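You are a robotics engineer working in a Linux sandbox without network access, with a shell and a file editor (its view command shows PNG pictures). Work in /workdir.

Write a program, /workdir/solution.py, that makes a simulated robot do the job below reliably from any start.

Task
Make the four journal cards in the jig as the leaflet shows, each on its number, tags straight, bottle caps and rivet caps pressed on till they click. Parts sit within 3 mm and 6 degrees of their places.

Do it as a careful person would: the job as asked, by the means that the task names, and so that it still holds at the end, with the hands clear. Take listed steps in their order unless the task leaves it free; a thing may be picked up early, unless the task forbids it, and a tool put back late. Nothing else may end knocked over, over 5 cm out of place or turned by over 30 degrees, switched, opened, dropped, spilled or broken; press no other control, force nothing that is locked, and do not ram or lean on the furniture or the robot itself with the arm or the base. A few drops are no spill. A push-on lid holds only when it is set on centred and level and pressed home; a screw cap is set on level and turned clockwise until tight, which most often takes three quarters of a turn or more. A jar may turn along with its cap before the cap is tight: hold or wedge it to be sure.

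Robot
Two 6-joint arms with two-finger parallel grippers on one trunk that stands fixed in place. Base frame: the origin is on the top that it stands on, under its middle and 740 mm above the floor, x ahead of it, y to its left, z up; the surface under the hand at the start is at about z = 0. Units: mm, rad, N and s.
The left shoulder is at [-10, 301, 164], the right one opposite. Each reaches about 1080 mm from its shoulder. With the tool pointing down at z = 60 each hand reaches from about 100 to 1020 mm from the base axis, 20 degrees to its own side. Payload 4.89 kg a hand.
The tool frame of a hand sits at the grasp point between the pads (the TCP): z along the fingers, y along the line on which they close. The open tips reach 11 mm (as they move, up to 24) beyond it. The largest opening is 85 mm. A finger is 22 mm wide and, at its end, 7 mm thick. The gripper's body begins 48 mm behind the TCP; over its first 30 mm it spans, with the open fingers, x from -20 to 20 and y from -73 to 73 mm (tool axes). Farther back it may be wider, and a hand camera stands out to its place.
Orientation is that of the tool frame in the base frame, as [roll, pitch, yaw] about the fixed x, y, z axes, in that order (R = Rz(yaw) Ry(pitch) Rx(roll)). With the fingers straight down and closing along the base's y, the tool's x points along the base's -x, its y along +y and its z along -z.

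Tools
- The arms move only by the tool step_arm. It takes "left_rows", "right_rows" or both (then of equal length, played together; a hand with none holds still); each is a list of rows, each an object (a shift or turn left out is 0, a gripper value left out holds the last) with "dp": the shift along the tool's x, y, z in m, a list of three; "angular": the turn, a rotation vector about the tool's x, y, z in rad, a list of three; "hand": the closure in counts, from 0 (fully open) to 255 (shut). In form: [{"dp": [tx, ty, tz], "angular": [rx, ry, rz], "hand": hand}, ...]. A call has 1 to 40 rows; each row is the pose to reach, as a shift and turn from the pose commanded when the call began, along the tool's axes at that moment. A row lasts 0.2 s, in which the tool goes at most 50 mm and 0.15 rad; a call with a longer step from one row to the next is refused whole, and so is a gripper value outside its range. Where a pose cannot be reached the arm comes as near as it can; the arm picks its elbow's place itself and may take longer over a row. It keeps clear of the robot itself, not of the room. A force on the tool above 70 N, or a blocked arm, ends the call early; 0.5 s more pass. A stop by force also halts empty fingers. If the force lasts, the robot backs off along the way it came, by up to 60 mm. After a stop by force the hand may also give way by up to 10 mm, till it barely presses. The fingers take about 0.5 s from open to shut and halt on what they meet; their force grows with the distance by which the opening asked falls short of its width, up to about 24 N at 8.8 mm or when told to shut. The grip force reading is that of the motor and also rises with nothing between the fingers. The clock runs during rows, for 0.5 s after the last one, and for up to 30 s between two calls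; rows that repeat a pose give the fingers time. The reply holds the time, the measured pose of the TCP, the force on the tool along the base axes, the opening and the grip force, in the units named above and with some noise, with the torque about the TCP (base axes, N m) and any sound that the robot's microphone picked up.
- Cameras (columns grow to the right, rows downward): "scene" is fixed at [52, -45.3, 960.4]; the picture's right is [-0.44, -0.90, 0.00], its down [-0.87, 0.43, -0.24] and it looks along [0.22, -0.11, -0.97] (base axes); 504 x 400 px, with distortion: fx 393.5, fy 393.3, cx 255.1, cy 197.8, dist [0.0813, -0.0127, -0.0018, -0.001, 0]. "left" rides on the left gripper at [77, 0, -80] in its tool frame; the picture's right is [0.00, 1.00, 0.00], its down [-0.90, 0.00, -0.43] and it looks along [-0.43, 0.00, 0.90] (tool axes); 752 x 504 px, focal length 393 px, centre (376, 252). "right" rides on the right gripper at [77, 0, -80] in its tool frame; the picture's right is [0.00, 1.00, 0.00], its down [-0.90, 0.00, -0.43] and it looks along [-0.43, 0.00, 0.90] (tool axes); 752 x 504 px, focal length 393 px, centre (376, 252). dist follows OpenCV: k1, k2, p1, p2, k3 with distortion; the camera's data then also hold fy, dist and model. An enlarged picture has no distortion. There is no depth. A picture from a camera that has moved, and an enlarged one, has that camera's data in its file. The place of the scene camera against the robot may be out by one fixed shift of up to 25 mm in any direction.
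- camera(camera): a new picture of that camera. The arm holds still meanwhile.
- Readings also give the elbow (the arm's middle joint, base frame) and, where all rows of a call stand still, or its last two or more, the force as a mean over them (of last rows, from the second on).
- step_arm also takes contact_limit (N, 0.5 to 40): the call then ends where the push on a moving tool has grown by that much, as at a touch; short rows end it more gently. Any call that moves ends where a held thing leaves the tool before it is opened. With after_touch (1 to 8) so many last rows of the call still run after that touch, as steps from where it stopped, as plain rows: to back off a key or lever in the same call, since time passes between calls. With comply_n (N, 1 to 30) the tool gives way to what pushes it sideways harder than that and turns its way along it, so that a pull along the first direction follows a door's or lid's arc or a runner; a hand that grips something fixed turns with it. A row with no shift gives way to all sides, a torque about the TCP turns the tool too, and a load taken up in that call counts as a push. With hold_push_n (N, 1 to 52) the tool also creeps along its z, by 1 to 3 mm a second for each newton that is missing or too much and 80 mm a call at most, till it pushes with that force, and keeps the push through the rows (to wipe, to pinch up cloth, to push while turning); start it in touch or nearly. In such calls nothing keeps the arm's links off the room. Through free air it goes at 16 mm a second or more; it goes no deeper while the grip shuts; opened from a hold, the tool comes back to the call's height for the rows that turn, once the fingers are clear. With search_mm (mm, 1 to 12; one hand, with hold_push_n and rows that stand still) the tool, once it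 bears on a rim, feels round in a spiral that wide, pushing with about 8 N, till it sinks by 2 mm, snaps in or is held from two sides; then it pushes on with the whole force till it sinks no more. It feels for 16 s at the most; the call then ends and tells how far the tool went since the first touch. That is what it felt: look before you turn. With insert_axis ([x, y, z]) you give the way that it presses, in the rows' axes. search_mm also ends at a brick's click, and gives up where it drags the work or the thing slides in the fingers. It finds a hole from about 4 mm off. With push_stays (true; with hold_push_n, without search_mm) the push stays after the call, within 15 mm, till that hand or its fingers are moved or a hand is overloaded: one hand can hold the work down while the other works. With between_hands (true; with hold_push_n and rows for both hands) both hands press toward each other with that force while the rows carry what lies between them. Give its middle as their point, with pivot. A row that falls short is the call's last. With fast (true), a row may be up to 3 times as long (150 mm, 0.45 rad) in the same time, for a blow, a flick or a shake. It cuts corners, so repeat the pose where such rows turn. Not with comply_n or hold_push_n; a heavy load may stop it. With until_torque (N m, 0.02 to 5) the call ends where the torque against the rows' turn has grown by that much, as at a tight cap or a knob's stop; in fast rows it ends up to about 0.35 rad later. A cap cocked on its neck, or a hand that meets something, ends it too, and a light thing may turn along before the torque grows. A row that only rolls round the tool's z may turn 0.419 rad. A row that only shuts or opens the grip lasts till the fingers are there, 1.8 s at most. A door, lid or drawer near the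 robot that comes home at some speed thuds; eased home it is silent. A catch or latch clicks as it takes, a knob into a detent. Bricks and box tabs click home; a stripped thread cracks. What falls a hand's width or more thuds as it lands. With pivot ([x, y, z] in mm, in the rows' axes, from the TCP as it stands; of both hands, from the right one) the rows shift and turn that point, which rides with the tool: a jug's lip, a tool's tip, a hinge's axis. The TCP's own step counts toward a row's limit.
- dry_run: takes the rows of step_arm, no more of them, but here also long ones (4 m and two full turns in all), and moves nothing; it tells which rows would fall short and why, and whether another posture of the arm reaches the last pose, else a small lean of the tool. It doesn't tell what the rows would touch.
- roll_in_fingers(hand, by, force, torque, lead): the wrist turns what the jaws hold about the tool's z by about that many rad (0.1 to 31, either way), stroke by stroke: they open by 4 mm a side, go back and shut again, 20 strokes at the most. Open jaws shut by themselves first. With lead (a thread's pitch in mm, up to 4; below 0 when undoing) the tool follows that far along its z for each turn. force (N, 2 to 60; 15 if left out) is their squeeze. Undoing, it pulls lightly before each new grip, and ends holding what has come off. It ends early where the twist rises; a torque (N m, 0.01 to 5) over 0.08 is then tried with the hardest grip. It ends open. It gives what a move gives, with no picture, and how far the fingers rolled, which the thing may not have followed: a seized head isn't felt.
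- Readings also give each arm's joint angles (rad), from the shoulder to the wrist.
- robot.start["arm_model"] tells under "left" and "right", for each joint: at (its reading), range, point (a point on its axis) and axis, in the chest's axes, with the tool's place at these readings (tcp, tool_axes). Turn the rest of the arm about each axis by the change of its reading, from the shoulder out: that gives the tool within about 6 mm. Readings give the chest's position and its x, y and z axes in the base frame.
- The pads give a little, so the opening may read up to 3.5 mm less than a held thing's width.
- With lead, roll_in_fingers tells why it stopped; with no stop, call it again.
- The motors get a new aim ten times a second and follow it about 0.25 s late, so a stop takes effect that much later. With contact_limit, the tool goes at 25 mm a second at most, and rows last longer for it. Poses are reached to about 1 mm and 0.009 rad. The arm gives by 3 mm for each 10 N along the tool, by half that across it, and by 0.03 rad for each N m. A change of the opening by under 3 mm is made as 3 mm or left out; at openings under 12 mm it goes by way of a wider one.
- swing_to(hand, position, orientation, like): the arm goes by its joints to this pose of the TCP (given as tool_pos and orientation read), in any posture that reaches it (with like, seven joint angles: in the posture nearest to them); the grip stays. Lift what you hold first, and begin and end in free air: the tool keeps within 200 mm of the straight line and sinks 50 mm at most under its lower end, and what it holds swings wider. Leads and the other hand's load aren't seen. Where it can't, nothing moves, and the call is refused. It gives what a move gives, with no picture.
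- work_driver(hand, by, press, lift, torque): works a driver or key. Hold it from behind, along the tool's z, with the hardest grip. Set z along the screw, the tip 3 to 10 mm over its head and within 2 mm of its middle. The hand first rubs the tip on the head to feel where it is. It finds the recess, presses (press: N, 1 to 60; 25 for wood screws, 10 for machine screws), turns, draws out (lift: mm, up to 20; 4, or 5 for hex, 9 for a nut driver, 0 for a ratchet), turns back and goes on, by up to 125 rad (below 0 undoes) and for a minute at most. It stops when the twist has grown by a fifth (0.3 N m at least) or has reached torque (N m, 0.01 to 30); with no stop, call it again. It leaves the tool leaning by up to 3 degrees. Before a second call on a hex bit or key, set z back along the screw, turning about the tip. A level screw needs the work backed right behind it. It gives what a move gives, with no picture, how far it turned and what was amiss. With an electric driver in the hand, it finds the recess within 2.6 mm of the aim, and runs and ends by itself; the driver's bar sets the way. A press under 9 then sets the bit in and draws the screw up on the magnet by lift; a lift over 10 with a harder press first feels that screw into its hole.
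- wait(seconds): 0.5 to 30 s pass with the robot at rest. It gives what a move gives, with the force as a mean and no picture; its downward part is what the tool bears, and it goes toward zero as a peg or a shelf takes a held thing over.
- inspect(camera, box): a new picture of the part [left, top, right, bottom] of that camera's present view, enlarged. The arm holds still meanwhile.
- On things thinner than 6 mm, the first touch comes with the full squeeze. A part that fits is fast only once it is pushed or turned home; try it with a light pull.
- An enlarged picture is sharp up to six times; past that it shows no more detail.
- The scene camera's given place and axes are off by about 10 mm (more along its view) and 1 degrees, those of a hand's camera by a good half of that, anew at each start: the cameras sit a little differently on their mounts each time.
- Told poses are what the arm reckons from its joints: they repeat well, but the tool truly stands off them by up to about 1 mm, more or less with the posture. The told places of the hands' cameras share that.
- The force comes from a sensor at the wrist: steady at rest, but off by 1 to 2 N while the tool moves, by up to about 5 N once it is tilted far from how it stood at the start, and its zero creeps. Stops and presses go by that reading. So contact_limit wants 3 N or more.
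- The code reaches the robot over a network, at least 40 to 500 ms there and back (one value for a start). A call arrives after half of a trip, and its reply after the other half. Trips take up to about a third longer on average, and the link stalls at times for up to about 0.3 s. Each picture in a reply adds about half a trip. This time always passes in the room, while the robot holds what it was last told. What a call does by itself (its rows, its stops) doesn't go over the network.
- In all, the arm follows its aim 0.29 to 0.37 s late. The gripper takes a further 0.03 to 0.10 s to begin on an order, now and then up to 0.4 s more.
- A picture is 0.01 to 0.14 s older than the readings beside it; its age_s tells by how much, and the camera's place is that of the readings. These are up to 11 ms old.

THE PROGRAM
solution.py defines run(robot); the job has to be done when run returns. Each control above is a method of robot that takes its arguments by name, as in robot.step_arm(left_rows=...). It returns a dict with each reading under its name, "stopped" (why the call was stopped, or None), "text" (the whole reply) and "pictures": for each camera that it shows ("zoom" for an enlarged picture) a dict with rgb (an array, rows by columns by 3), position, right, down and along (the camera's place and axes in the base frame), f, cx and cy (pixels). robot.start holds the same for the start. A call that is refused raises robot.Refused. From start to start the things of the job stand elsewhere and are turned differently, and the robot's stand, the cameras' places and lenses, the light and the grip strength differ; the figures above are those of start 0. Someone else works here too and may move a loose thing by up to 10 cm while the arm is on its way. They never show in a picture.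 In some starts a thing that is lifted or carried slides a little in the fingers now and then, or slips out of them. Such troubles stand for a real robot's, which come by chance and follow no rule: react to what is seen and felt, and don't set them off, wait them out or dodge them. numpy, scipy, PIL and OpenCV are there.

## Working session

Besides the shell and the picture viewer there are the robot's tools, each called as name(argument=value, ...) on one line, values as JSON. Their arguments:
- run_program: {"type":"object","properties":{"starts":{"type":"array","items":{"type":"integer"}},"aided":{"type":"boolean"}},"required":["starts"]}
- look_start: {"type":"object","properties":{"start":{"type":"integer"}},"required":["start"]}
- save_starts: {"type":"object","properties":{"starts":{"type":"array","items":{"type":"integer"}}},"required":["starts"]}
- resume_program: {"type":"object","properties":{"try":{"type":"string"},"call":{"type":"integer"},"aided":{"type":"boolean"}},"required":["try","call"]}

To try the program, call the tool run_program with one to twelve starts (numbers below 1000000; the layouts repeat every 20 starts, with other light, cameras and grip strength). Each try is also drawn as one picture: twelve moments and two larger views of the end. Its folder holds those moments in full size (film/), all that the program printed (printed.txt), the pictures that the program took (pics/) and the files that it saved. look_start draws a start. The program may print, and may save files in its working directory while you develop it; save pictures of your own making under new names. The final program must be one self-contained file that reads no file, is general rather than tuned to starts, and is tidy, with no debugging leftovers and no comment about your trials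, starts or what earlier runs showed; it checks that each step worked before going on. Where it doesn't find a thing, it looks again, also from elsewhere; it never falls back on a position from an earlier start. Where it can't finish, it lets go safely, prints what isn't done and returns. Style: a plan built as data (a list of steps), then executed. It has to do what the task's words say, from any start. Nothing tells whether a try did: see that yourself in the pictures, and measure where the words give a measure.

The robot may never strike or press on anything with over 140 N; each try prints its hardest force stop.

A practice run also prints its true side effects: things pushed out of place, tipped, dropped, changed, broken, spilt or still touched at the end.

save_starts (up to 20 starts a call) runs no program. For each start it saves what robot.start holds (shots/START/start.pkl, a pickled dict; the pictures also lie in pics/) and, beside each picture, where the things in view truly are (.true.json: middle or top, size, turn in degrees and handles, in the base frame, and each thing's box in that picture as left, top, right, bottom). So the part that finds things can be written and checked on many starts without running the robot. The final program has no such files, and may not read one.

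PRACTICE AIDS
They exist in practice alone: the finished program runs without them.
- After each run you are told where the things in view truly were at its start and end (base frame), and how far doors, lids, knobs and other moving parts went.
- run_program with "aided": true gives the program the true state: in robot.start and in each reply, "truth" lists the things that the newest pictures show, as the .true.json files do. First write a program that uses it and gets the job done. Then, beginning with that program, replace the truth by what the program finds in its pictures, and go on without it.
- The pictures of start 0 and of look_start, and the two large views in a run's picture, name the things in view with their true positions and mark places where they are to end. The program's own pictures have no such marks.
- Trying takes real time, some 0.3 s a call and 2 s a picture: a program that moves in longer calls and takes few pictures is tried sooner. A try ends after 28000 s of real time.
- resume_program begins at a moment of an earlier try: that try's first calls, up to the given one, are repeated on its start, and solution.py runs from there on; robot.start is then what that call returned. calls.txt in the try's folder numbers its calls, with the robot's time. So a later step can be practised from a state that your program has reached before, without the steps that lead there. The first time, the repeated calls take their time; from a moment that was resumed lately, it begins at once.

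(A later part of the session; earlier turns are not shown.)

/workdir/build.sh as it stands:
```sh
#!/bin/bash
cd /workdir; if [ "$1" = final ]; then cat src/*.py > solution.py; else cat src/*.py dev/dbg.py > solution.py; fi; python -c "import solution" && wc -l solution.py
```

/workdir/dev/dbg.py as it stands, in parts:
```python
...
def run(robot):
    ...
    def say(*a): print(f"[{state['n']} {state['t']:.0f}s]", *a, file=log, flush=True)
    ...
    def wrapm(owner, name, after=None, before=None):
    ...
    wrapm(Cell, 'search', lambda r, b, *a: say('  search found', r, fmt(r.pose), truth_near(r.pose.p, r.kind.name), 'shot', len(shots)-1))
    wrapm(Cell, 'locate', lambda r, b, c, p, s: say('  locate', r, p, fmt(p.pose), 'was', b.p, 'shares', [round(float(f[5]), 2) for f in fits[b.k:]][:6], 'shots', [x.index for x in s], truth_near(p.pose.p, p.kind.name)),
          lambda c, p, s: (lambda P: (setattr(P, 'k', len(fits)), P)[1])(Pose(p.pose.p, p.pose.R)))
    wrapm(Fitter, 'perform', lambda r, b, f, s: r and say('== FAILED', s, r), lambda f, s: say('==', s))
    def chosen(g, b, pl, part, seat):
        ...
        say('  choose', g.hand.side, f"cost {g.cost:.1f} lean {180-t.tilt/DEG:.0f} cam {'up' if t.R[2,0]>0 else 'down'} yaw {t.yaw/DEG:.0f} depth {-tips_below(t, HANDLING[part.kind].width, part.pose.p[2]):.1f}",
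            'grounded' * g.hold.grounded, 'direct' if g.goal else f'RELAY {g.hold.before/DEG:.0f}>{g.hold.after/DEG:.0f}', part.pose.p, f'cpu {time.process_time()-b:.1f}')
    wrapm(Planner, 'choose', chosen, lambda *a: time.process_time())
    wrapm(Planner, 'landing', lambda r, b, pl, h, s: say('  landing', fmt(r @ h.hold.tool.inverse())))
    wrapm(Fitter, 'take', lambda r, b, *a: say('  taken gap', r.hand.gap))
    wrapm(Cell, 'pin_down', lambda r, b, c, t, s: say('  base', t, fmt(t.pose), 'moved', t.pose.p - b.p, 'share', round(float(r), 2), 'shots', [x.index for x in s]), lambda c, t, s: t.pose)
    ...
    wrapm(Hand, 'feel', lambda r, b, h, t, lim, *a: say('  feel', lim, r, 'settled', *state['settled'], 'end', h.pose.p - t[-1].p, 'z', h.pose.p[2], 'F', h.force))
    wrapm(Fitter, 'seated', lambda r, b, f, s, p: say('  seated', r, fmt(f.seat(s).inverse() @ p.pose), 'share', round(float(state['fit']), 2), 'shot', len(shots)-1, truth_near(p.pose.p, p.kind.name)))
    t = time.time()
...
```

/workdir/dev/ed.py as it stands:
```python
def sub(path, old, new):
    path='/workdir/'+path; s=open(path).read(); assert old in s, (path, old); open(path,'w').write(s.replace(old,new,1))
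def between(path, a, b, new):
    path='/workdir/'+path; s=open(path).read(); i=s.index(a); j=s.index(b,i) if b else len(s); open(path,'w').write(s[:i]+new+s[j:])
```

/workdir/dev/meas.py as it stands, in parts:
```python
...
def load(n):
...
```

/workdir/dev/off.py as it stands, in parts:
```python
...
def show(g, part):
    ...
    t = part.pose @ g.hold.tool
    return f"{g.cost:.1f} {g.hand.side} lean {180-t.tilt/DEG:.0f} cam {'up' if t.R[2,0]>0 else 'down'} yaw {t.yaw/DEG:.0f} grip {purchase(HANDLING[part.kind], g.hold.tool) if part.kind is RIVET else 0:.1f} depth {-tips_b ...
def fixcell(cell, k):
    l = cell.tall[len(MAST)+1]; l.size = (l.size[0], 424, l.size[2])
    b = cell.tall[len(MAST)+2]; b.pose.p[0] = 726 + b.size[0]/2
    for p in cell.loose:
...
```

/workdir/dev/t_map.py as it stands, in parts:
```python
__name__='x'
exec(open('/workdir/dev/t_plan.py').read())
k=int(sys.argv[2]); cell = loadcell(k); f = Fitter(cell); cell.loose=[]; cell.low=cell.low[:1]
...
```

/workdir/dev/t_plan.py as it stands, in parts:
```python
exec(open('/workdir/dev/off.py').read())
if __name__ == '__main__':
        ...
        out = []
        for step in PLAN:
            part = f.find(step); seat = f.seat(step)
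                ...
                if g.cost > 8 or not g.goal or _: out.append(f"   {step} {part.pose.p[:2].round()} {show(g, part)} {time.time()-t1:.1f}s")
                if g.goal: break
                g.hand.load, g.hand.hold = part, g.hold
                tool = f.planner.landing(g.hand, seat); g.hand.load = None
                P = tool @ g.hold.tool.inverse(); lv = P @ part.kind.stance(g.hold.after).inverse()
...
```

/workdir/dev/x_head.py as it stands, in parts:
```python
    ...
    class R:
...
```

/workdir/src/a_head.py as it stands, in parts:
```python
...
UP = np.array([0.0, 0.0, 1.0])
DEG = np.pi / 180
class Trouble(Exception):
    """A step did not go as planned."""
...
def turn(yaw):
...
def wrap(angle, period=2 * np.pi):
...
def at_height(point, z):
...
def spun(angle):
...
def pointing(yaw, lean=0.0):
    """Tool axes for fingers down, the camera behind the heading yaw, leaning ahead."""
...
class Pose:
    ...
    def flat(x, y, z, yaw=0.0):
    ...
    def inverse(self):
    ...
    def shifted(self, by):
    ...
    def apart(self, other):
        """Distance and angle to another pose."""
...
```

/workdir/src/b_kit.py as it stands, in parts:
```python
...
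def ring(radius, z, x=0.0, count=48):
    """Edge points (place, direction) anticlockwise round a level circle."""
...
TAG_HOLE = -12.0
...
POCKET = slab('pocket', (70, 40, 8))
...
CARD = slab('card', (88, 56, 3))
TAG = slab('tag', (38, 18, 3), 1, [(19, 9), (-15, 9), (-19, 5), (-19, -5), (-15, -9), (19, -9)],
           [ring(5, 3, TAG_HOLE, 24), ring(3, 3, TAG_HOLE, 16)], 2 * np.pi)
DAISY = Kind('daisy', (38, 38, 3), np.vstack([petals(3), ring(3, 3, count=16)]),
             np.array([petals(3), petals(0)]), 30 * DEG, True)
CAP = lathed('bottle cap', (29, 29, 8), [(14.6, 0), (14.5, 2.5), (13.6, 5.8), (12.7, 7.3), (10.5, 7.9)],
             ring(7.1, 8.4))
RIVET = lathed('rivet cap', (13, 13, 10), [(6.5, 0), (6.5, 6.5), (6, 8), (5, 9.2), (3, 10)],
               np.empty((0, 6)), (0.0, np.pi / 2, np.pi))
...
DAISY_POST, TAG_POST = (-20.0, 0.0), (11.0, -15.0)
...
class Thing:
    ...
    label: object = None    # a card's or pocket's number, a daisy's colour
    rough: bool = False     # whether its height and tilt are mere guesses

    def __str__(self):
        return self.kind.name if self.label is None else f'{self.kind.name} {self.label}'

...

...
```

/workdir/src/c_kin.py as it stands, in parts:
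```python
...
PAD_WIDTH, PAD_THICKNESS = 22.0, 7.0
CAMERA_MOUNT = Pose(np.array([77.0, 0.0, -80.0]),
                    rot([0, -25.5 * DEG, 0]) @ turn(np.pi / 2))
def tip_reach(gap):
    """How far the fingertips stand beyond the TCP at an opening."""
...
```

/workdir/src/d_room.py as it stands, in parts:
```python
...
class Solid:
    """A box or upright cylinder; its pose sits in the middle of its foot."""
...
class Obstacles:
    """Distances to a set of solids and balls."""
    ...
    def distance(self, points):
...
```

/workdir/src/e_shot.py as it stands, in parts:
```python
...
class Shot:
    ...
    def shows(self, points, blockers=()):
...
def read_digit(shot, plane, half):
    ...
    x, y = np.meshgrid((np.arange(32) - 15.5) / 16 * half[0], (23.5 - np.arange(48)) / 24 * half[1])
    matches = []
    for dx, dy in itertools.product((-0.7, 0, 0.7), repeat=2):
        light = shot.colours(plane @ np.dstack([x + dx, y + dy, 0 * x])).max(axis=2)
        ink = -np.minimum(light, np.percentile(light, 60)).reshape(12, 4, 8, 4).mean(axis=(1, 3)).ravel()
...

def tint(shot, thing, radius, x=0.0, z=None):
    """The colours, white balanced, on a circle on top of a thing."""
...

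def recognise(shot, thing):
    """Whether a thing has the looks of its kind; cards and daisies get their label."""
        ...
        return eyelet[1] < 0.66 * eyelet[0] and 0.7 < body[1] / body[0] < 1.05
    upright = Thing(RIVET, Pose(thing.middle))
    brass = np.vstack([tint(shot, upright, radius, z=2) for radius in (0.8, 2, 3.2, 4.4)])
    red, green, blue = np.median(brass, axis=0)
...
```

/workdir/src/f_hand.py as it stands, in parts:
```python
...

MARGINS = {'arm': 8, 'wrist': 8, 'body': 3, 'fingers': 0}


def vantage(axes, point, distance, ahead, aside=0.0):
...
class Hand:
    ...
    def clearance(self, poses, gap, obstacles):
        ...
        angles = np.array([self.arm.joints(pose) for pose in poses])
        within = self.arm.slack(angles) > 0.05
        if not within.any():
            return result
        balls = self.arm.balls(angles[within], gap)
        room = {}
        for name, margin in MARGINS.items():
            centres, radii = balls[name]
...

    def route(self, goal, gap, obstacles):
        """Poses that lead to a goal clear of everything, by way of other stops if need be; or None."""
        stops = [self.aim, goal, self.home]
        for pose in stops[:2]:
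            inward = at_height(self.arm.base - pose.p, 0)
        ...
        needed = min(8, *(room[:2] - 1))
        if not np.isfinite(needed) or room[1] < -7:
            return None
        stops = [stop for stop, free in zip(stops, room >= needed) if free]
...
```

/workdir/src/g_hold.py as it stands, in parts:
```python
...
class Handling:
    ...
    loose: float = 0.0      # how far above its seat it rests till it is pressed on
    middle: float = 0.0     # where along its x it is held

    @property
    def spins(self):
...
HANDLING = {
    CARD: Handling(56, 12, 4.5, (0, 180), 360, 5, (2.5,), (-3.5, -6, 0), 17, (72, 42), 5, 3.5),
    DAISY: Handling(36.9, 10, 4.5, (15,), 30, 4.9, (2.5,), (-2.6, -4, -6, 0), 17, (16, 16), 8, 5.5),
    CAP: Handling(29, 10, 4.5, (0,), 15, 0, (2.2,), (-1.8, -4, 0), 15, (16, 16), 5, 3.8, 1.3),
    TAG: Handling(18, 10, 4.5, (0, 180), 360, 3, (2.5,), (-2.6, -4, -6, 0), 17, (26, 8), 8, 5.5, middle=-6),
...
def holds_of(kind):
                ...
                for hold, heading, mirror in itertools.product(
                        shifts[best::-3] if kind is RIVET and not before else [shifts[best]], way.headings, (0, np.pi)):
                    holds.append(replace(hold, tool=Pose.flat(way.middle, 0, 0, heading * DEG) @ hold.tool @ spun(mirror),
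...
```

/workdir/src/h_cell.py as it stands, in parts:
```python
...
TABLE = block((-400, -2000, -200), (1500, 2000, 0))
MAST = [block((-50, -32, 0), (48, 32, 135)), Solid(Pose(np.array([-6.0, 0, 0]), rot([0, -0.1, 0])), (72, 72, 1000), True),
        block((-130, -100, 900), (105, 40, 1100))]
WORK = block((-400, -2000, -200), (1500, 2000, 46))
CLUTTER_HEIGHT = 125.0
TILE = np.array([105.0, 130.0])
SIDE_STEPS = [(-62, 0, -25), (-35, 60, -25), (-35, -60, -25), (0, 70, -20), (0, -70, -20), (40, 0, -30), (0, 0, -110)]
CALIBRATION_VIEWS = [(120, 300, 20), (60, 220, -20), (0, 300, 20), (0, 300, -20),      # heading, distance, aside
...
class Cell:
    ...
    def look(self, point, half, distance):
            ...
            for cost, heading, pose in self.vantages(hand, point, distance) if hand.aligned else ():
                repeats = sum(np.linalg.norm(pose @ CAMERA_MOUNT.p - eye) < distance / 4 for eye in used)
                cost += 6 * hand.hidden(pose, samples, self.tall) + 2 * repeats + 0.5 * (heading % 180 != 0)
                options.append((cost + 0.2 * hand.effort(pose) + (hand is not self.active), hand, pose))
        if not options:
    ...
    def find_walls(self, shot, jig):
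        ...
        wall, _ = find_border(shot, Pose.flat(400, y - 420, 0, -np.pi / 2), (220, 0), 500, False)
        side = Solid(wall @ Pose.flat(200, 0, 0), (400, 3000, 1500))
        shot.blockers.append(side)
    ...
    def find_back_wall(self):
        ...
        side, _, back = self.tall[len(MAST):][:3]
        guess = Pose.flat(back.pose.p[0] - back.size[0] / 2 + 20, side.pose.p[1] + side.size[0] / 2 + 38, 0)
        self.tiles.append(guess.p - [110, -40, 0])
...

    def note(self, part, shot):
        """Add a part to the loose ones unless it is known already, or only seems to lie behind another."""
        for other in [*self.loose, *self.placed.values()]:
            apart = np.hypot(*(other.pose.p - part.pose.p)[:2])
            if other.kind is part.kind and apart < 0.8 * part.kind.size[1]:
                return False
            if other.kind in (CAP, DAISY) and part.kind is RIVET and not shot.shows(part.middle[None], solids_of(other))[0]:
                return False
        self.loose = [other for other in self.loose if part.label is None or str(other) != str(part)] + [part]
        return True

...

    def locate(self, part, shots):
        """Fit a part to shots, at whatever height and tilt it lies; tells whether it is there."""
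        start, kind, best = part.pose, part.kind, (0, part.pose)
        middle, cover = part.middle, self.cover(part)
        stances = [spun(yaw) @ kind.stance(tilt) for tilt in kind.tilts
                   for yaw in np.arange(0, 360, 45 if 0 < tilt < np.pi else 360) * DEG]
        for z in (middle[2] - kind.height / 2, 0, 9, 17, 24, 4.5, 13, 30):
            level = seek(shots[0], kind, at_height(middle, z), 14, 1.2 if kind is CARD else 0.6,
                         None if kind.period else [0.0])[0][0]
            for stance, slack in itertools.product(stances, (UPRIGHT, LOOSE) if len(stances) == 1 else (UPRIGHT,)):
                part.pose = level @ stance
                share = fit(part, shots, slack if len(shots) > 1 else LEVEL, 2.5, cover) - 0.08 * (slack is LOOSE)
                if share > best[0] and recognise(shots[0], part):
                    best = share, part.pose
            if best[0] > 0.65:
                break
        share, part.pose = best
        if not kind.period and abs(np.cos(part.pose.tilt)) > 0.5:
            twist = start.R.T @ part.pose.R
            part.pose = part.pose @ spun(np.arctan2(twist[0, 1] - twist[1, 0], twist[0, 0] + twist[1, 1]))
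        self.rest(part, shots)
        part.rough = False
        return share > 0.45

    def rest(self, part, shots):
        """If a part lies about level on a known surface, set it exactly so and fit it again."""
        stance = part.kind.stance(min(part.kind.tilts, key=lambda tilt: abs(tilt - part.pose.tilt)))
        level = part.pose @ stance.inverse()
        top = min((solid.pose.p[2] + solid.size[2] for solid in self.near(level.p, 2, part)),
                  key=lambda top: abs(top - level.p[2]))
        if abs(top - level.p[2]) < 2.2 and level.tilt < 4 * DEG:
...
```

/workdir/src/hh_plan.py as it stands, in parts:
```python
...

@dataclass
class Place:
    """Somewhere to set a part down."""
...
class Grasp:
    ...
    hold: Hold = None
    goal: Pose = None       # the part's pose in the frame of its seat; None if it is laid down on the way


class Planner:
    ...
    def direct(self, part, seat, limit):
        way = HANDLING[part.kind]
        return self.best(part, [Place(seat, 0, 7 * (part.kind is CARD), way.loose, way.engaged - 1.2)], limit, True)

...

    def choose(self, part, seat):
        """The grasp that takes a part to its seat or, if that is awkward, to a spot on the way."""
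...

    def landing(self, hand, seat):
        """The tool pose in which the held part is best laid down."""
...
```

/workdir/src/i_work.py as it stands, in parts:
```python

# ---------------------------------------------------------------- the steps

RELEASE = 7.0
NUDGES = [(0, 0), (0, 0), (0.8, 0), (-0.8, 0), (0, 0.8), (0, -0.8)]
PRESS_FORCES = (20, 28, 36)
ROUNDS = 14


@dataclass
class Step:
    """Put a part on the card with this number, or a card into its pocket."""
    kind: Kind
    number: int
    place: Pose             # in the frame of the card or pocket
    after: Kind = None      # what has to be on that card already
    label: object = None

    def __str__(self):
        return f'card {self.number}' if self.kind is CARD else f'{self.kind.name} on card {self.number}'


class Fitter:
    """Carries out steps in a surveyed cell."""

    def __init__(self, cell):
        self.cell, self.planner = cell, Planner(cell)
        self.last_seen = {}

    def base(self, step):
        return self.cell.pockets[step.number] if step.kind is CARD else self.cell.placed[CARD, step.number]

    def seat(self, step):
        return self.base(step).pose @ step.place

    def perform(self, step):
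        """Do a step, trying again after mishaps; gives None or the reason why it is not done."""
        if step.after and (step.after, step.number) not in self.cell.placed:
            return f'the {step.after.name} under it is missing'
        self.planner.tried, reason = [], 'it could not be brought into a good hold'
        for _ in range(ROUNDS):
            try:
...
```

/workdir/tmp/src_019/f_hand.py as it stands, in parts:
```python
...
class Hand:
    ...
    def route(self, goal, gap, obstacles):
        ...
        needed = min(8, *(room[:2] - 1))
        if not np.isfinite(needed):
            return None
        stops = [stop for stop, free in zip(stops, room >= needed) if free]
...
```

```bash
cd /workdir && python - <<'EOF'
exec(open('dev/ed.py').read())
# ---- pictures
sub('src/e_shot.py', """    matches = []
    for dx, dy in itertools.product((-0.7, 0, 0.7), repeat=2):
""", """    if not shot.shows(plane @ np.dstack([x, y, 0 * x])[::8, ::8]).all():
        return None, 0
    matches = []
    for dx, dy in itertools.product((-0.7, 0, 0.7), repeat=2):
""")
between('src/e_shot.py', 'def tint(', 'def recognise', '''def tint(shot, thing, radius, x=0.0):
    """The colours, white balanced, on what shows of a circle on top of a thing."""
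    points = thing.pose @ ring(radius, thing.kind.height, x, 24)[:, :3]
    shown = shot.shows(points)
    return shot.colours(points[shown] if shown.any() else points) / shot.hand.white + 0.01


def sheen(shot, rivet):
    """The colours all over a rivet cap, however it lies."""
    upright = Thing(RIVET, Pose(rivet.middle - 8 * UP))
    return np.vstack([tint(shot, upright, radius) for radius in (0.8, 2, 3.2, 4.4)])


''')
between('src/e_shot.py', "    upright = Thing(RIVET, Pose(thing.middle))\n", None, '''    red, green, blue = np.median(sheen(shot, thing), axis=0)
    return green - blue > 0.37 * red


def spot(shot, kind, centre, reach):
    """The parts of a kind that a shot shows near centre and at about its height, the clearest first."""
    found, cell = [], 1.5 if kind is CARD else 1.0
    for pose, score in seek(shot, kind, centre, reach, cell, count=8):
        if score > 0.28:
            thing = Thing(kind, seek(shot, kind, pose.p, 4, 0.7 * cell, [pose.yaw])[0][0])
            share, light = fit(thing, [shot], LEVEL, 2), sheen(shot, thing)[:, 1]
            dull = kind is RIVET and light.max() < 1.45 * np.percentile(light, 15)
            if share > (0.62 if dull else 0.45) and recognise(shot, thing):
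                found.append(thing)
    return found
''')
sub('src/b_kit.py', """    rough: bool = False     # whether its height and tilt are mere guesses
""", """    rough: bool = False     # whether its height and tilt are mere guesses
    put_off: int = 0        # how often it could not be got at
""")
# ---- hand
sub('src/f_hand.py', """MARGINS = {'arm': 8, 'wrist': 8, 'body': 3, 'fingers': 0}
""", """MARGINS = {'arm': 8, 'wrist': 8, 'body': 3, 'fingers': 0}
SHUFFLES = np.random.default_rng(0).uniform(-1, 1, (90, 6)) * [12, 12, 12, 0.05, 0.05, 0.05]
""")
sub('src/f_hand.py', """        within = self.arm.slack(angles) > 0.05
""", """        within = np.isfinite(angles[:, 0])
""")
sub('src/f_hand.py', """        room = {}
""", """        room = {'joints': 200 * self.arm.slack(angles[within]) - 12}
""")
between('src/f_hand.py', '    def route(', '        for pose in stops[:2]:', '''    def retreat(self, pose, gap, obstacles):
        """Small steps from a pose, each into more room, till there is enough or no more to be had."""
        poses, room = [pose], self.clearance([pose], gap, obstacles).min()
        while room < 10:
            options = [poses[-1] @ nudge(twist) for twist in SHUFFLES]
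            rooms = self.clearance(options, gap, obstacles).min(axis=0)
            if rooms.max() <= room + 0.3:
                break
            poses, room = poses + [options[rooms.argmax()]], rooms.max()
        return poses

    def route(self, goal, gap, obstacles):
        """Poses that lead to a goal clear of everything, or None."""
        if self.clearance([goal], gap, obstacles).min() < -9:
            return None
        leaving, arriving = (self.retreat(pose, gap, obstacles) for pose in (self.aim, goal))
        middle = self.link(leaving[-1], arriving[-1], gap, obstacles)
        return middle and leaving[1:] + middle + arriving[-2::-1]

    def link(self, start, goal, gap, obstacles):
        """Free poses from a start to a goal, by way of other stops if need be; or None."""
        stops = [start, goal, self.home]
''')
sub('src/f_hand.py', """        if not np.isfinite(needed) or room[1] < -7:
""", """        if not np.isfinite(needed):
""")
# ---- holds
sub('src/g_hold.py', "CAP: Handling(29, 10, 4.5, (0,), 15,", "CAP: Handling(29, 10, 4.5, (0,), 30,")
sub('src/g_hold.py', """    middle: float = 0.0     # where along its x it is held
""", """    middle: float = 0.0     # where along its x it is held
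    room: float = 0.0       # for the fingertips below its seat
""")
sub('src/g_hold.py', "17, (72, 42), 5, 3.5),", "17, (72, 42), 5, 3.5, room=7),")
sub('src/g_hold.py', "shifts[best::-3]", "shifts[best::-2]")
# ---- cell
sub('src/h_cell.py', "(72, 72, 1000)", "(88, 88, 1000)")
sub('src/h_cell.py', "side = Solid(wall @ Pose.flat(200, 0, 0), (400, 3000, 1500))", "side = Solid(wall @ Pose.flat(200 + WALL_GAP, 0, 0), (400, 3000, 1500))")
sub('src/h_cell.py', "CLUTTER_HEIGHT = 125.0\n", "CLUTTER_HEIGHT = 125.0\nWALL_GAP = 3.5          # between the table's edge and the wall\n")
sub('src/h_cell.py', "side.size[0] / 2 + 38, 0)", "side.size[0] / 2 + 41, 0)")
sub('src/h_cell.py', """                repeats = sum(np.linalg.norm(pose @ CAMERA_MOUNT.p - eye) < distance / 4 for eye in used)
                cost += 6 * hand.hidden(pose, samples, self.tall) + 2 * repeats + 0.5 * (heading % 180 != 0)
""", """                repeats = sum(max(0, 1 - 2 * np.linalg.norm(pose @ CAMERA_MOUNT.p - eye) / distance) for eye in used)
                cost += 6 * hand.hidden(pose, samples, self.tall) + 5 * repeats + 0.5 * (heading % 180 != 0)
""")
between('src/h_cell.py', '    def note(', '        self.loose = [other for', '''    def note(self, part, shot):
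        """Add a part to the loose ones unless what the shot shows there is a thing already known."""
        ray = (part.middle - shot.pose.p) / np.linalg.norm(part.middle - shot.pose.p)
        for other in [*self.loose, *self.placed.values()]:
            aside = np.linalg.norm(np.cross(other.middle - shot.pose.p, ray))
            if other.kind is part.kind and aside < 0.7 * part.kind.size[1]:
                return False
            if other.kind is CAP and part.kind is RIVET and aside < CAP.radius:
                return False
''')
between('src/h_cell.py', '    def locate(', None, '''    def locate(self, part, shots):
        """Fit a part to shots, at whatever height and tilt it lies; tells whether it is there.

        Level poses on the known surfaces come first, and free ones have to fit clearly better.
        """
        kind, cover, foot = part.kind, self.cover(part), part.middle[2] - part.kind.height / 2
        stances = [spun(yaw) @ kind.stance(tilt) for tilt in kind.tilts
                   for yaw in np.arange(0, 360, 45 if 0 < tilt < np.pi else 360) * DEG]
        surfaces = {round(solid.pose.p[2] + solid.size[2], 1) for solid in self.near(part.middle, 12, part)}
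        trials = [(z, stances, LEVEL) for z in sorted(surfaces, key=lambda z: abs(z - foot))]
        trials += [(z, *free) for z in (foot, 2, 10, 18, 26, 34) for free in ((stances[:1], LOOSE), (stances, UPRIGHT))]
        share, best = 0, part
        for z, options, slack in trials:
            if share > (0.85 if slack is LEVEL else 0.66) or slack is not LEVEL and len(shots) < 2:
                break
            level, _ = max((seek(shot, kind, at_height(part.middle, z), 14, 1.2 if kind is CARD else 0.6)[0]
                            for shot in shots), key=lambda found: found[1])
            for stance in options:
                trial = Thing(kind, level @ stance)
                merit = fit(trial, shots, slack, 2.5, cover, 0.5) - 0.12 * (slack is not LEVEL)
                if merit > share and trial.middle[2] > kind.height / 2 - 1 and any(recognise(s, trial) for s in shots[::-1]):
                    share, best = merit, trial
        if share < 0.42:
            return False
        twist = part.pose.R.T @ best.pose.R
        if not kind.period and abs(np.cos(best.pose.tilt)) > 0.5:
            best.pose = best.pose @ spun(np.arctan2(twist[0, 1] - twist[1, 0], twist[0, 0] + twist[1, 1]))
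        part.pose, part.label, part.rough = best.pose, best.label, False
        return True
''')
EOF
grep -n "yaws is None" -A2 src/e_shot.py; grep -n "pose if part.kind.period" src/h_cell.py
```

```text
127:    if yaws is None:
128-        yaws = np.linspace(0, kind.period, 1 + int(kind.period * kind.radius / cell / 2.5), endpoint=False)
129-    plane = Pose(centre + kind.height * UP)
211:                    part.pose = part.pose if part.kind.period else Pose(part.pose.p, thing.pose.R)
```

```bash
cd /workdir && grep -c "def retreat\|def link" src/f_hand.py && grep -c "def rest\b" src/h_cell.py; grep -n "WALL_GAP\|put_off" src/*.py | cut -c1-140; tail -42 src/h_cell.py | cut -c1-150; cp -r src tmp/src_backup_$(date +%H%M)
```

```text
2
0
src/b_kit.py:113:    put_off: int = 0        # how often it could not be got at
src/h_cell.py:10:WALL_GAP = 3.5          # between the table's edge and the wall
src/h_cell.py:136:        side = Solid(wall @ Pose.flat(200 + WALL_GAP, 0, 0), (400, 3000, 1500))
            shots.append(hand.shoot(np.vstack([frame(thing), frame(hand.load, hand.carried)])
                                    if hand.load and pose is hover else frame(thing)))
        return shots

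    def pin_down(self, thing, shots):
        """Fit a level thing from several starts, since its edges may run close to others; gives the share found."""
        start, trials = thing.pose, []
        for offset in ((0, 0), (1.2, 1.2), (1.2, -1.2), (-1.2, 1.2), (-1.2, -1.2)):
            thing.pose = start @ Pose.flat(*offset, 0)
            trials.append((fit(thing, shots, LEVEL, 1 if any(offset) else 3, self.cover(thing)), thing.pose))
        share, thing.pose = max(trials, key=lambda trial: trial[0])
        return share

    def locate(self, part, shots):
        """Fit a part to shots, at whatever height and tilt it lies; tells whether it is there.

        Level poses on the known surfaces come first, and free ones have to fit clearly better.
        """
        kind, cover, foot = part.kind, self.cover(part), part.middle[2] - part.kind.height / 2
        stances = [spun(yaw) @ kind.stance(tilt) for tilt in kind.tilts
                   for yaw in np.arange(0, 360, 45 if 0 < tilt < np.pi else 360) * DEG]
        surfaces = {round(solid.pose.p[2] + solid.size[2], 1) for solid in self.near(part.middle, 12, part)}
        trials = [(z, stances, LEVEL) for z in sorted(surfaces, key=lambda z: abs(z - foot))]
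        trials += [(z, *free) for z in (foot, 2, 10, 18, 26, 34) for free in ((stances[:1], LOOSE), (stances, UPRIGHT))]
        share, best = 0, part
        for z, options, slack in trials:
            if share > (0.85 if slack is LEVEL else 0.66) or slack is not LEVEL and len(shots) < 2:
                break
            level, _ = max((seek(shot, kind, at_height(part.middle, z), 14, 1.2 if kind is CARD else 0.6)[0]
                            for shot in shots), key=lambda found: found[1])
            for stance in options:
                trial = Thing(kind, level @ stance)
                merit = fit(trial, shots, slack, 2.5, cover, 0.5) - 0.12 * (slack is not LEVEL)
                if merit > share and trial.middle[2] > kind.height / 2 - 1 and any(recognise(s, trial) for s in shots[::-1]):
                    share, best = merit, trial
        if share < 0.42:
            return False
        twist = part.pose.R.T @ best.pose.R
        if not kind.period and abs(np.cos(best.pose.tilt)) > 0.5:
            best.pose = best.pose @ spun(np.arctan2(twist[0, 1] - twist[1, 0], twist[0, 0] + twist[1, 1]))
        part.pose, part.label, part.rough = best.pose, best.label, False
        return True
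```

```bash
cd /workdir && python - <<'EOF'
exec(open('dev/ed.py').read())
sub('src/hh_plan.py', """    goal: Pose = None       # the part's pose in the frame of its seat; None if it is laid down on the way
""", """    goal: Pose = None       # the part's pose in the frame of its seat; None if it is laid down on the way
    haul: np.ndarray = None     # if it is not lifted: the way along which the shut fingertips drag it
""")
sub('src/hh_plan.py', "[Place(seat, 0, 7 * (part.kind is CARD), way.loose, way.engaged - 1.2)]", "[Place(seat, 0, way.room, way.loose, way.engaged - 1.2)]")
between('src/hh_plan.py', '    def choose(', '    def landing(', '''    def outlets(self, part):
        """The ways along which a part can slide on its surface to where it is easy to get at, with their costs."""
        cell, foot = self.cell, at_height(part.middle, (part.pose @ part.kind.rims[..., :3])[..., 2].min())
        solids, bases = cell.near(foot, 200, part), (np.array([hand.arm.base for hand in cell.hands]), 170)
        below = [solid for solid in solids if solid.pose.p[2] + solid.size[2] < foot[2] + 2]
        floor, others = Obstacles(below, bases), Obstacles([*cell.tall, *(s for s in solids if s not in below)], bases)
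        axes = [pointing(heading * DEG, lean * DEG) for heading in range(0, 360, 45) for lean in (0, 12, 24)]
        outlets = []
        for angle, length in itertools.product(range(0, 360, 20), (30, 60, 90, 120)):
            way = turn(angle * DEG) @ [length, 0, 0]
            track = foot + np.linspace(0, 1, 13)[:, None] * way
            room = others.distance(track + 20 * (part.kind is not RIVET) * 0 * UP + 5 * UP) - part.kind.radius
            if floor.distance(track).max() < 2 and room.min() > min(3, room[0] - 0.5):
                tools = [Pose(track[-1] + 3 * UP - tip_reach(0) * R[:, 2] + PAD_WIDTH / 2 * abs(R[2, 0]) * UP, R) for R in axes]
                width = HANDLING[part.kind].width
                cost = min(self.strain(hand, tools, (width + 8,), part).min() for hand in cell.hands if hand.aligned)
                outlets.append((min(cost, 12) + length / 40, way))
        return sorted(outlets, key=lambda outlet: outlet[0])[:12]

    def touches(self, hand, part):
        """Poses with the most room in which the lowest edge of a hand's shut fingertips is on top of a part."""
        top = at_height(part.middle, (part.pose @ part.kind.rims[..., :3])[..., 2].max())
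        tips = np.array(list(itertools.product((-11, 11), (-PAD_THICKNESS, PAD_THICKNESS), [tip_reach(0)])))
        obstacles, dice = self.cell.obstacles(hand, self.cell.near(top, 260, part)), np.random.default_rng(len(self.tried))
        angles = dice.uniform([-np.pi, 0, -np.pi], [np.pi, LEANS[-1], np.pi], (1200, 3))
        for spread in (0.2, 0.1, 0.05, 0.0):
            tools = []
            for heading, lean, roll in angles:
                axes = pointing(heading, min(lean, LEANS[-1])) @ turn(roll)
                weights = np.exp(-tips @ axes[2] / 1.5)
                tools.append(Pose(top - axes @ np.average(tips, axis=0, weights=weights), axes))
            order = np.argsort(-np.minimum(*hand.clearance([t.shifted(2 * UP) for t in tools], 0, obstacles) * [[8], [1]]))[:30]
            angles = np.repeat(angles[order], 10, axis=0) + dice.normal(0, spread, (300, 3))
        return [tools[k] for k in order]

    def haul(self, part):
        """The grasp in which the shut fingertips press on a part in a nook and drag it out."""
        best, outlets = Grasp(np.inf), self.outlets(part)
        for hand in (hand for hand in self.cell.hands if hand.aligned and outlets):
            touches = self.touches(hand, part)
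            for cost, way in outlets:
                tools = [tool.shifted(-1.5 * way / np.linalg.norm(way)) for tool in touches]
                costs = cost + np.max([self.strain(hand, [tool.shifted(share * way) for tool in tools], (0,), part)
                                       for share in (0, 0.3, 0.6, 1)], axis=0)
                if costs.min() < best.cost:
                    hold = Hold(part.pose.inverse() @ tools[costs.argmin()], part.pose.tilt, part.pose.tilt, False, 0)
                    best = Grasp(costs.min(), hand, hold, haul=way)
        return best

    def choose(self, part, seat):
        """The grasp that takes a part to its seat or, if that is awkward, to a spot on the way."""
        penalty = 5 if part.kind is RIVET else 12
        grasp = self.direct(part, seat, penalty + 6)
        if grasp.hand is None:
            spots = self.spots(part, seat)
            relay = self.best(part, spots, np.inf, False) if spots else Grasp(np.inf)
            if relay.cost > AWKWARD + 10 * part.pose.tilt:
                haul = self.haul(part)
                relay = haul if haul.cost + 10 * part.pose.tilt + AWKWARD / 2 < relay.cost else relay
            grasp = self.direct(part, seat, relay.cost + penalty) if relay.haul is None else relay
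            grasp = grasp if grasp.hand else relay
        if grasp.hand is None:
            part.rough, part.put_off = True, part.put_off + 1
            raise Trouble(f'neither hand can get at the {part}')
        return grasp

''')
sub('src/hh_plan.py', "track + 20 * (part.kind is not RIVET) * 0 * UP + 5 * UP", "track + 5 * UP")
sub('src/hh_plan.py', """@dataclass
class Place:""", """AWKWARD = 14.0      # the cost of a grasp from which on dragging the part clear is considered


@dataclass
class Place:""")
open('/workdir/src/i_work.py', 'w').write('''

# ---------------------------------------------------------------- the steps

RELEASE = 7.0
NUDGES = [(0, 0), (0, 0), (0.8, 0), (-0.8, 0), (0, 0.8), (0, -0.8)]
PRESS_FORCES = (20, 28, 36)
ROUNDS = 16


@dataclass
class Step:
    """Put a part on the card with this number, or a card into its pocket."""
    kind: Kind
    number: int
    place: Pose             # in the frame of the card or pocket
    after: Kind = None      # what has to be on that card already
    label: object = None
    review: bool = False    # whether it has been done before, and is only made good if need be

    def __str__(self):
        return f'card {self.number}' if self.kind is CARD else f'{self.kind.name} on card {self.number}'

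    @property
    def key(self):
        return self.kind, self.number


def card_step(number, review=False):
    return Step(CARD, number, Pose.flat(0, 0, POCKET.height), label=number, review=review)


class Fitter:
    """Carries out steps in a surveyed cell."""

    def __init__(self, cell):
        self.cell, self.planner = cell, Planner(cell)
        self.last_seen = {}

    def base(self, step):
        return self.cell.pockets[step.number] if step.kind is CARD else self.cell.placed[CARD, step.number]

    def seat(self, step):
        return self.base(step).pose @ step.place

    def perform(self, step):
        """Do a step, trying again after mishaps; gives None or the reason why it is not done."""
        placed, review, reason = self.cell.placed, step.review, 'it could not be brought into a good hold'
        finish = {CAP: self.press, RIVET: self.press, TAG: self.straighten}.get(step.kind, lambda step: None)
        for _ in range(ROUNDS):
            for kind in (CARD, step.after) if step.after else ():
                if (kind, step.number) not in placed:
                    return f'the {kind.name} under it is missing'
            try:
                if step.key not in placed:
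                    self.advance(step)
                elif review:
                    self.confirm(step)
                if step.key in placed:
                    return finish(step)
            except Missing as trouble:
                return str(trouble)
            except Trouble as trouble:
                reason = str(trouble)
                at_card = step.after and np.hypot(*(self.cell.active.pose.p - self.seat(step).p)[:2]) < 50
                self.free_hand(step)
                if at_card:
                    self.perform(card_step(step.number, review=True))
        return reason

    def advance(self, step):
        """Bring a part for a step to its seat or, failing that, to where it can be taken better."""
        part = self.find(step)
        grasp = self.approach(step, part)
        if self.seated(step, part):
            self.cell.loose.remove(part)
            self.cell.placed[step.key] = part
        elif grasp.haul is not None:
            self.drag(part, grasp)
        else:
            self.take(part, grasp)
            if grasp.goal is None:
                self.lay_down(grasp.hand, step)
            else:
                self.put(grasp.hand, step, grasp.goal)

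    def free_hand(self, step):
        """After a mishap: lay a held part down, note where a dropped one fell, and lift the fingers."""
        hand = self.cell.active
        for _ in range(3):
            with suppress(Trouble):
                if hand.load:
                    hand.check_grip()
                    self.lay_down(hand, step)
        if hand.load:
            part = self.let_go(hand)
            self.last_seen[part.kind, part.label] = part.pose.p
            self.cell.phantoms = []
        with suppress(Trouble):
            hand.rise()

    # ---- taking

    def find(self, step):
        """The nearest part for a step; one that has gone astray is looked for first."""
        seat, sort = self.seat(step).p, (step.kind, step.label)
        matches = [part for part in self.cell.loose if (part.kind, part.label) == sort]
        if not matches or sort in self.last_seen:
            with suppress(*[Missing] * bool(matches)):
                return self.cell.search(*sort, self.last_seen.pop(sort, seat))
        return min(matches, key=lambda part: (part.put_off, np.linalg.norm(part.pose.p - seat)))

    def lose(self, part):
        self.cell.loose = [other for other in self.cell.loose if other is not part]
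        self.last_seen[part.kind, part.label] = part.pose.p
        self.cell.phantoms.append(part.pose.p)
        raise Trouble(f'the {part} is not where it was')

    def approach(self, step, part):
        """Hover over a part, ready to take it, and see exactly how it lies; gives the grasp."""
        cell, way = self.cell, HANDLING[part.kind]
        if part.rough and not cell.examine(part):
            self.lose(part)
        for _ in range(3):
            if self.seated(step, part):
                return None
            before, grasp = part.pose, self.planner.choose(part, self.seat(step))
            self.planner.tried.append(part.pose @ grasp.hold.tool)
            shots = cell.view_twice(grasp.hand, part, self.planner.tried[-1], (way.width + way.play) * (grasp.haul is None))
            if not cell.locate(part, shots) or part.label != step.label:
                self.lose(part)
            if np.dot(part.pose.apart(before), [1, 30]) < 4:
                return grasp
            self.planner.tried.pop()
        raise Trouble(f'the {part} looks different each time')

    def pinch(self, hand, part, hold):
        """Come down over a part with open fingers and close them on it."""
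        way, tool = HANDLING[part.kind], part.pose @ hold.tool
        above, opening = tool.shifted(3 * UP), way.width + way.play
        hand.settle(above.shifted(-(part.kind.height + 3) * tool.R[:, 2]))
        if hand.feel([above, tool.shifted(-4 * UP) if hold.grounded else tool], 4):
            if hand.pose.p[2] - tool.p[2] > 2.2:
                raise Trouble(f'the fingers met something on their way to the {part}')
            hand.play([hand.aim.shifted((tip_reach(way.width) - tip_reach(opening) - 0.4) * UP)] * 2)
        hand.grip(way.width - way.squeeze)
        if not -3 < hand.gap - way.width < 2:
            hand.grip(opening)
            raise Trouble(f'the fingers did not close squarely on the {part}')

    def take(self, part, grasp):
        hand = grasp.hand
        self.pinch(hand, part, grasp.hold)
        self.cell.loose.remove(part)
        hand.load, hand.hold = part, replace(grasp.hold, tool=part.pose.inverse() @ hand.pose)
        hand.rise()

    def drag(self, part, grasp):
        """Press lightly on a part with the shut fingertips and slide it along."""
        hand, tool = grasp.hand, part.pose @ grasp.hold.tool
        part.rough = True
        hand.settle(tool.shifted(4 * UP))
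        if not hand.feel([tool.shifted(-5 * UP)], 4) or abs(hand.pose.p[2] - tool.p[2]) > 2.5:
            raise Trouble(f'the fingertips did not come down on the {part}')
        start = hand.aim.shifted(-1.8 * UP)
        hand.play([start] * 2)
        hand.play(line(start, start.shifted(grasp.haul), 4), contact_limit=12)
        part.pose = part.pose.shifted(at_height(hand.pose.p - start.p, 0))
        hand.rise()

    # ---- putting

    def gauge(self, hand, shot):
        """Measure how the part sits in the fingers."""
        part, way = hand.load, HANDLING[hand.load.kind]
        expected = part.pose = hand.carried
        share = fit(part, [shot], LEVEL, 2)
        if part.kind is not RIVET and share < 0.75:
            trial = Thing(part.kind, expected)
            hand.load = trial
            merit = fit(trial, [shot], LOOSE, 5) - 0.15
            hand.load = part
            share, part.pose = max((share, part.pose), (merit, trial.pose), key=lambda option: option[0])
        if share > 0.35:
            hand.hold.tool = part.pose.inverse() @ hand.pose
        slid = np.linalg.norm((hand.pose.R.T @ (part.pose.p - expected.p))[::2])
        if (share < 0.35 or part.pose.tilt > 9 * DEG or not part.kind.period and slid > 2
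                or tips_below(hand.pose, way.width, part.pose.p[2]) - way.room > way.engaged - 0.5):
            raise Trouble(f'the {part} sits askew in the fingers')

    def lower(self, hand, tool, lead, end):
        """Come straight down to a height over a pose, or till something is felt; gives the height reached."""
        hand.settle(tool.shifted((lead + 3) * UP))
        hand.feel([tool.shifted(end * UP)], 4.5, 0.8)
        return hand.pose.p[2] - tool.p[2]

    def let_go(self, hand):
        part, hand.load = hand.load, None
        part.pose = hand.carried
        hand.grip(HANDLING[part.kind].width + RELEASE)
        return part

    def lay_down(self, hand, step):
        """Set the held part down on a free spot, to be taken afresh."""
        tool = self.planner.landing(hand, self.seat(step))
        self.cell.travel(hand, hovering(tool))
        if self.lower(hand, tool, 12, -6) > 10:
            self.planner.blocked.append(tool.p)
            raise Trouble(f'there is no room to lay the {hand.load} down')
        part = self.let_go(hand)
        part.rough, part.put_off = True, -1
        self.cell.loose.append(part)
        hand.rise()

    def put(self, hand, step, goal):
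        """Set the held part on its seat; a cap is let go just above where it would begin to click."""
        cell, way, base = self.cell, HANDLING[step.kind], self.base(step)
        shots = cell.view_twice(hand, base, self.seat(step) @ goal @ hand.hold.tool)
        if cell.pin_down(base, shots) < 0.25:
            raise Trouble(f'the {base} cannot be made out')
        shot = shots[-1]
        for offset in NUDGES:
            self.gauge(hand, shot)
            held = hand.carried
            hold = hand.hold.tool if step.kind is CARD else Pose.flat(*held.p, held.yaw).inverse() @ hand.pose
            tool = (self.seat(step) @ goal @ hold).shifted([*offset, 0])
            hand.heard = ''
            if self.lower(hand, tool, way.lead, way.loose + 0.6 if way.loose else -1.5) < way.engaged:
                break
            hand.rise()
            shot = hand.shoot(frame(hand.load, hand.carried))
        else:
            raise Trouble(f'the {hand.load} does not go down into its place')
        part = cell.placed[step.key] = self.let_go(hand)
        part.pose = (self.seat(step) @ goal).shifted(way.loose * UP)
        if not self.glance(hand, step):
            self.confirm(step)

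    # ---- checking and finishing

    def seated(self, step, part):
        """Whether a part sits on its seat; a tag on its post may still have to be turned straight."""
        off = self.seat(step).inverse() @ part.pose
        pin = np.array([TAG_HOLE * (part.kind is TAG), 0, 0])
        return (np.hypot(*(off @ pin - pin)[:2]) < 1.8 and abs(off.p[2] - HANDLING[part.kind].loose / 2) < 2.2
                and abs(off.yaw) < {CARD: 4, TAG: 30}.get(part.kind, 360) * DEG and off.tilt < 6 * DEG)

    def glance(self, hand, step):
        """Lift the fingers off a part; tells whether it plainly sits on its seat."""
        part = self.cell.placed[step.key]
        hand.rise()
        return fit(part, [hand.shoot(frame(part))], LEVEL, 2, self.cell.cover(part)) > 0.55 and self.seated(step, part)

    def confirm(self, step):
        """Look at a placed part from two sides; if it is off its seat, it counts as loose again."""
        cell, part = self.cell, self.cell.placed[step.key]
        found = cell.examine(part)
        if found and self.seated(step, part):
            return
        del cell.placed[step.key]
        if not found:
            self.lose(part)
        cell.loose.append(part)
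        part.put_off = -1
        raise Trouble(f'the {part} did not settle in its place')

    def straighten(self, step):
        """Turn a tag about its post till it lies straight; gives None once it does."""
        cell, part, way = self.cell, self.cell.placed[step.key], HANDLING[TAG]
        post = Pose.flat(TAG_HOLE, 0, 0)
        for tolerance in (3, 3.5, 4, 5):
            skew = wrap(self.seat(step).yaw - part.pose.yaw)
            if abs(skew) < tolerance * DEG:
                return None
            grasp = self.planner.best(part, [Place(self.seat(step))], np.inf, True)
            if grasp.hand is None:
                break
            hand = grasp.hand
            cell.travel(hand, hovering(part.pose @ grasp.hold.tool), way.width + way.play)
            self.pinch(hand, part, grasp.hold)
            swing = part.pose @ post @ spun(skew) @ (part.pose @ post).inverse()
            hand.play(line(hand.aim, swing @ hand.aim, 1) + [swing @ hand.aim] * 2)
            hand.grip(way.width + RELEASE)
            part.pose = swing @ part.pose
            if not self.glance(hand, step):
                self.confirm(step)
        return 'it is not straight'

    def press(self, step):
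        """Press a cap home with the shut fingertips; gives None once it has clicked."""
        cell, part = self.cell, self.cell.placed[step.key]
        clicked = 'snap' in cell.active.heard
        hand, tool = self.planner.presser(part, self.seat(step))
        for force in PRESS_FORCES:
            hand.heard = ''
            cell.travel(hand, hovering(tool), 0)
            hand.settle(tool.shifted(5 * UP), 0.8)
            hand.feel([tool.shifted(-(3 + force / 2) * UP)], force)
            hand.rise()
            if clicked or 'snap' in hand.heard:
                part.pose, hand.heard = Pose(self.seat(step).p, part.pose.R), ''
                return None
        return 'it did not click'


NUMBERS = (8, 5, 3, 9)
COLOURS = ('yellow', 'white', 'orange', 'pink')
TAG_PLACE = Pose.flat(TAG_POST[0] - TAG_HOLE, TAG_POST[1], 3)
PLAN = [
    *(card_step(n) for n in NUMBERS),
    *(Step(DAISY, n, Pose.flat(*DAISY_POST, 3), CARD, colour) for n, colour in zip(NUMBERS, COLOURS)),
    *(Step(CAP, n, Pose.flat(*DAISY_POST, 6), DAISY) for n in NUMBERS),
    *(Step(TAG, n, TAG_PLACE, CARD) for n in NUMBERS),
    *(Step(RIVET, n, Pose.flat(*TAG_POST, 6), TAG) for n in NUMBERS),
    *(step for n in NUMBERS for step in (card_step(n, review=True), Step(TAG, n, TAG_PLACE, CARD, review=True)))]


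def run(robot):
    cell = Cell(robot)
    try:
        cell.survey()
        fitter = Fitter(cell)
        faults = {str(step): fitter.perform(step) for step in PLAN}
    except Trouble as trouble:
        faults = {'all four cards': str(trouble)}
    with suppress(Trouble):
        cell.park(cell.active)
    for step, fault in faults.items():
        if fault:
            print(f'Not done: {step} ({fault}).')
    if not any(faults.values()):
        print('All four cards are made.')
''')
sub('dev/dbg.py', "wrapm(Fitter, 'take', lambda r, b, *a: say('  taken gap', r.hand.gap))", "wrapm(Fitter, 'pinch', lambda r, b, f, h, *a: say('  pinched gap', h.gap))\n    wrapm(Fitter, 'drag', lambda r, b, f, p, g: say('  dragged', g.haul, 'to', p.pose.p))")
sub('dev/dbg.py', "'direct' if g.goal else f'RELAY", "'direct' if g.goal else f'HAUL {g.haul}' if g.haul is not None else f'RELAY")
sub('dev/dbg.py', "lambda f, s: say('==', s))", "lambda f, s: say('==', s, 'review' * s.review))")
sub('dev/dbg.py', "wrapm(Fitter, 'seated', lambda r, b, f, s, p: say(", "wrapm(Fitter, 'seated', lambda r, b, f, s, p: np.linalg.norm(f.seat(s).p - p.pose.p) < 25 and say(")
sub('dev/dbg.py', "[round(float(f[5]), 2) for f in fits[b.k:]][:6]", "sorted([round(float(f[5]), 2) for f in fits[b.k:]])[::-1][:3], len(fits) - b.k")
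sub('dev/off.py', "{'direct' if g.goal else 'RELAY", "{'direct' if g.goal else 'HAUL %s' % g.haul if g.haul is not None else 'RELAY")
sub('dev/off.py', "    b = cell.tall[len(MAST)+2];", "    cell.tall[len(MAST)].pose.p[1] -= WALL_GAP\n    b = cell.tall[len(MAST)+2];")
sub('dev/t_plan.py', "        for step in PLAN:", "        for step in PLAN[:20]:")
sub('dev/t_plan.py', "                if g.goal: break\n", "                if g.goal: break\n                if g.haul is not None: part.pose = part.pose.shifted(g.haul); continue\n")
EOF
./build.sh && (python dev/t_plan.py 2,7,0,10 > tmp/s1.txt 2>&1 & python dev/t_plan.py 4,15,19,6 > tmp/s2.txt 2>&1; wait); cat tmp/s1.txt tmp/s2.txt | cut -c1-170
```

```text
1968 solution.py
2 84.5
   rivet cap on card 3 [ 431. -503.] 29.6 right lean 53 cam up yaw -80 grip 2.3 depth -10.0 RELAY 180>90 16.6s
   rivet cap on card 3 [ 465. -121.] 12.2 right lean 37 cam down yaw 100 grip 2.6 depth -6.5 RELAY 90>22 15.5s
   rivet cap on card 3 [190. -25.] -1.1 right lean 0 cam down yaw -120 grip 6.5 depth -0.0 direct 0.4s
   rivet cap on card 9 [ 591. -400.] 4.9 left lean 37 cam up yaw -87 grip -1.6 depth 13.5 HAUL [-60.   0.   0.] 20.6s
   rivet cap on card 9 [ 531. -400.] 5.6 right lean 12 cam up yaw -110 grip 4.1 depth -0.0 direct 1.1s
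7 39.9
   rivet cap on card 9 [ 445. -525.] 13.2 left lean 30 cam down yaw 90 grip 0.9 depth -0.0 RELAY 0>0 13.4s
   rivet cap on card 9 [ 470. -225.] -0.4 right lean 0 cam down yaw -180 grip 6.5 depth -0.0 direct 1.7s
0 13.8
10 11.9
   card 9 [ 249. -250.] 10.9 left lean 18 cam down yaw 89 grip 0.0 depth -6.0 direct 0.7s
4 57.0
   rivet cap on card 3 [ 172. -490.] 13.1 left lean 44 cam down yaw -1 grip -2.0 depth 12.7 HAUL [ 56.38 -20.52   0.  ] 17.9s
   rivet cap on card 3 [ 228. -511.] 10.1 left lean 18 cam down yaw 70 grip 2.9 depth 0.0 direct 1.2s
   rivet cap on card 9 [ 527. -442.] 8.2 left lean 30 cam down yaw 170 grip 3.9 depth -0.0 RELAY 0>0 18.6s
   rivet cap on card 9 [ 470. -226.] -0.5 right lean 0 cam down yaw -150 grip 6.5 depth -0.0 direct 1.2s
15 43.9
   rivet cap on card 5 [ 535. -454.] 10.6 right lean 24 cam up yaw -90 grip 3.9 depth -0.0 direct 1.4s
   rivet cap on card 3 [ 156. -473.] 7.9 left lean 30 cam down yaw 10 grip 3.9 depth 0.0 RELAY 0>0 11.9s
   rivet cap on card 3 [190. -25.] -0.9 right lean 0 cam down yaw -150 grip 6.5 depth -0.0 direct 0.3s
   rivet cap on card 9 [ 612. -435.] 6.5 left lean 46 cam up yaw -98 grip -1.1 depth 14.4 HAUL [-112.76   41.04    0.  ] 14.1s
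   rivet cap on card 9 [ 499. -394.] 3.7 left lean 6 cam down yaw 140 grip 4.3 depth -0.0 direct 1.7s
19 82.9
   rivet cap on card 5 [ 511. -418.] 35.1 left lean 18 cam down yaw 160 grip 6.6 depth -10.0 RELAY 180>180 11.0s
   rivet cap on card 5 [ 470. -225.] 29.6 right lean 45 cam down yaw 90 grip 2.3 depth -10.0 RELAY 180>90 14.3s
   rivet cap on card 5 [ 472. -101.] 11.9 right lean 37 cam down yaw -100 grip 2.6 depth -6.5 RELAY 90>22 6.8s
   rivet cap on card 5 [170. -15.] -1.0 right lean 0 cam down yaw -80 grip 6.5 depth -0.0 direct 0.2s
   rivet cap on card 3 [ 479. -478.] 9.3 left lean 24 cam down yaw 110 grip 3.9 depth -0.0 direct 0.8s
   rivet cap on card 9 [ 599. -400.] 4.2 left lean 38 cam down yaw 102 grip -1.7 depth 13.4 HAUL [-84.57 -30.78   0.  ] 16.6s
   rivet cap on card 9 [ 515. -431.] 7.6 left lean 18 cam down yaw 140 grip 3.6 depth -0.0 direct 0.9s
6 9.6
   daisy on card 3 [ 174. -343.] 10.4 left lean 12 cam down yaw 19 grip 0.0 depth -4.0 direct 0.3s
   bottle cap on card 9 [ 179. -408.] 9.8 left lean 18 cam down yaw 4 grip 0.0 depth -1.8 direct 0.2s
```

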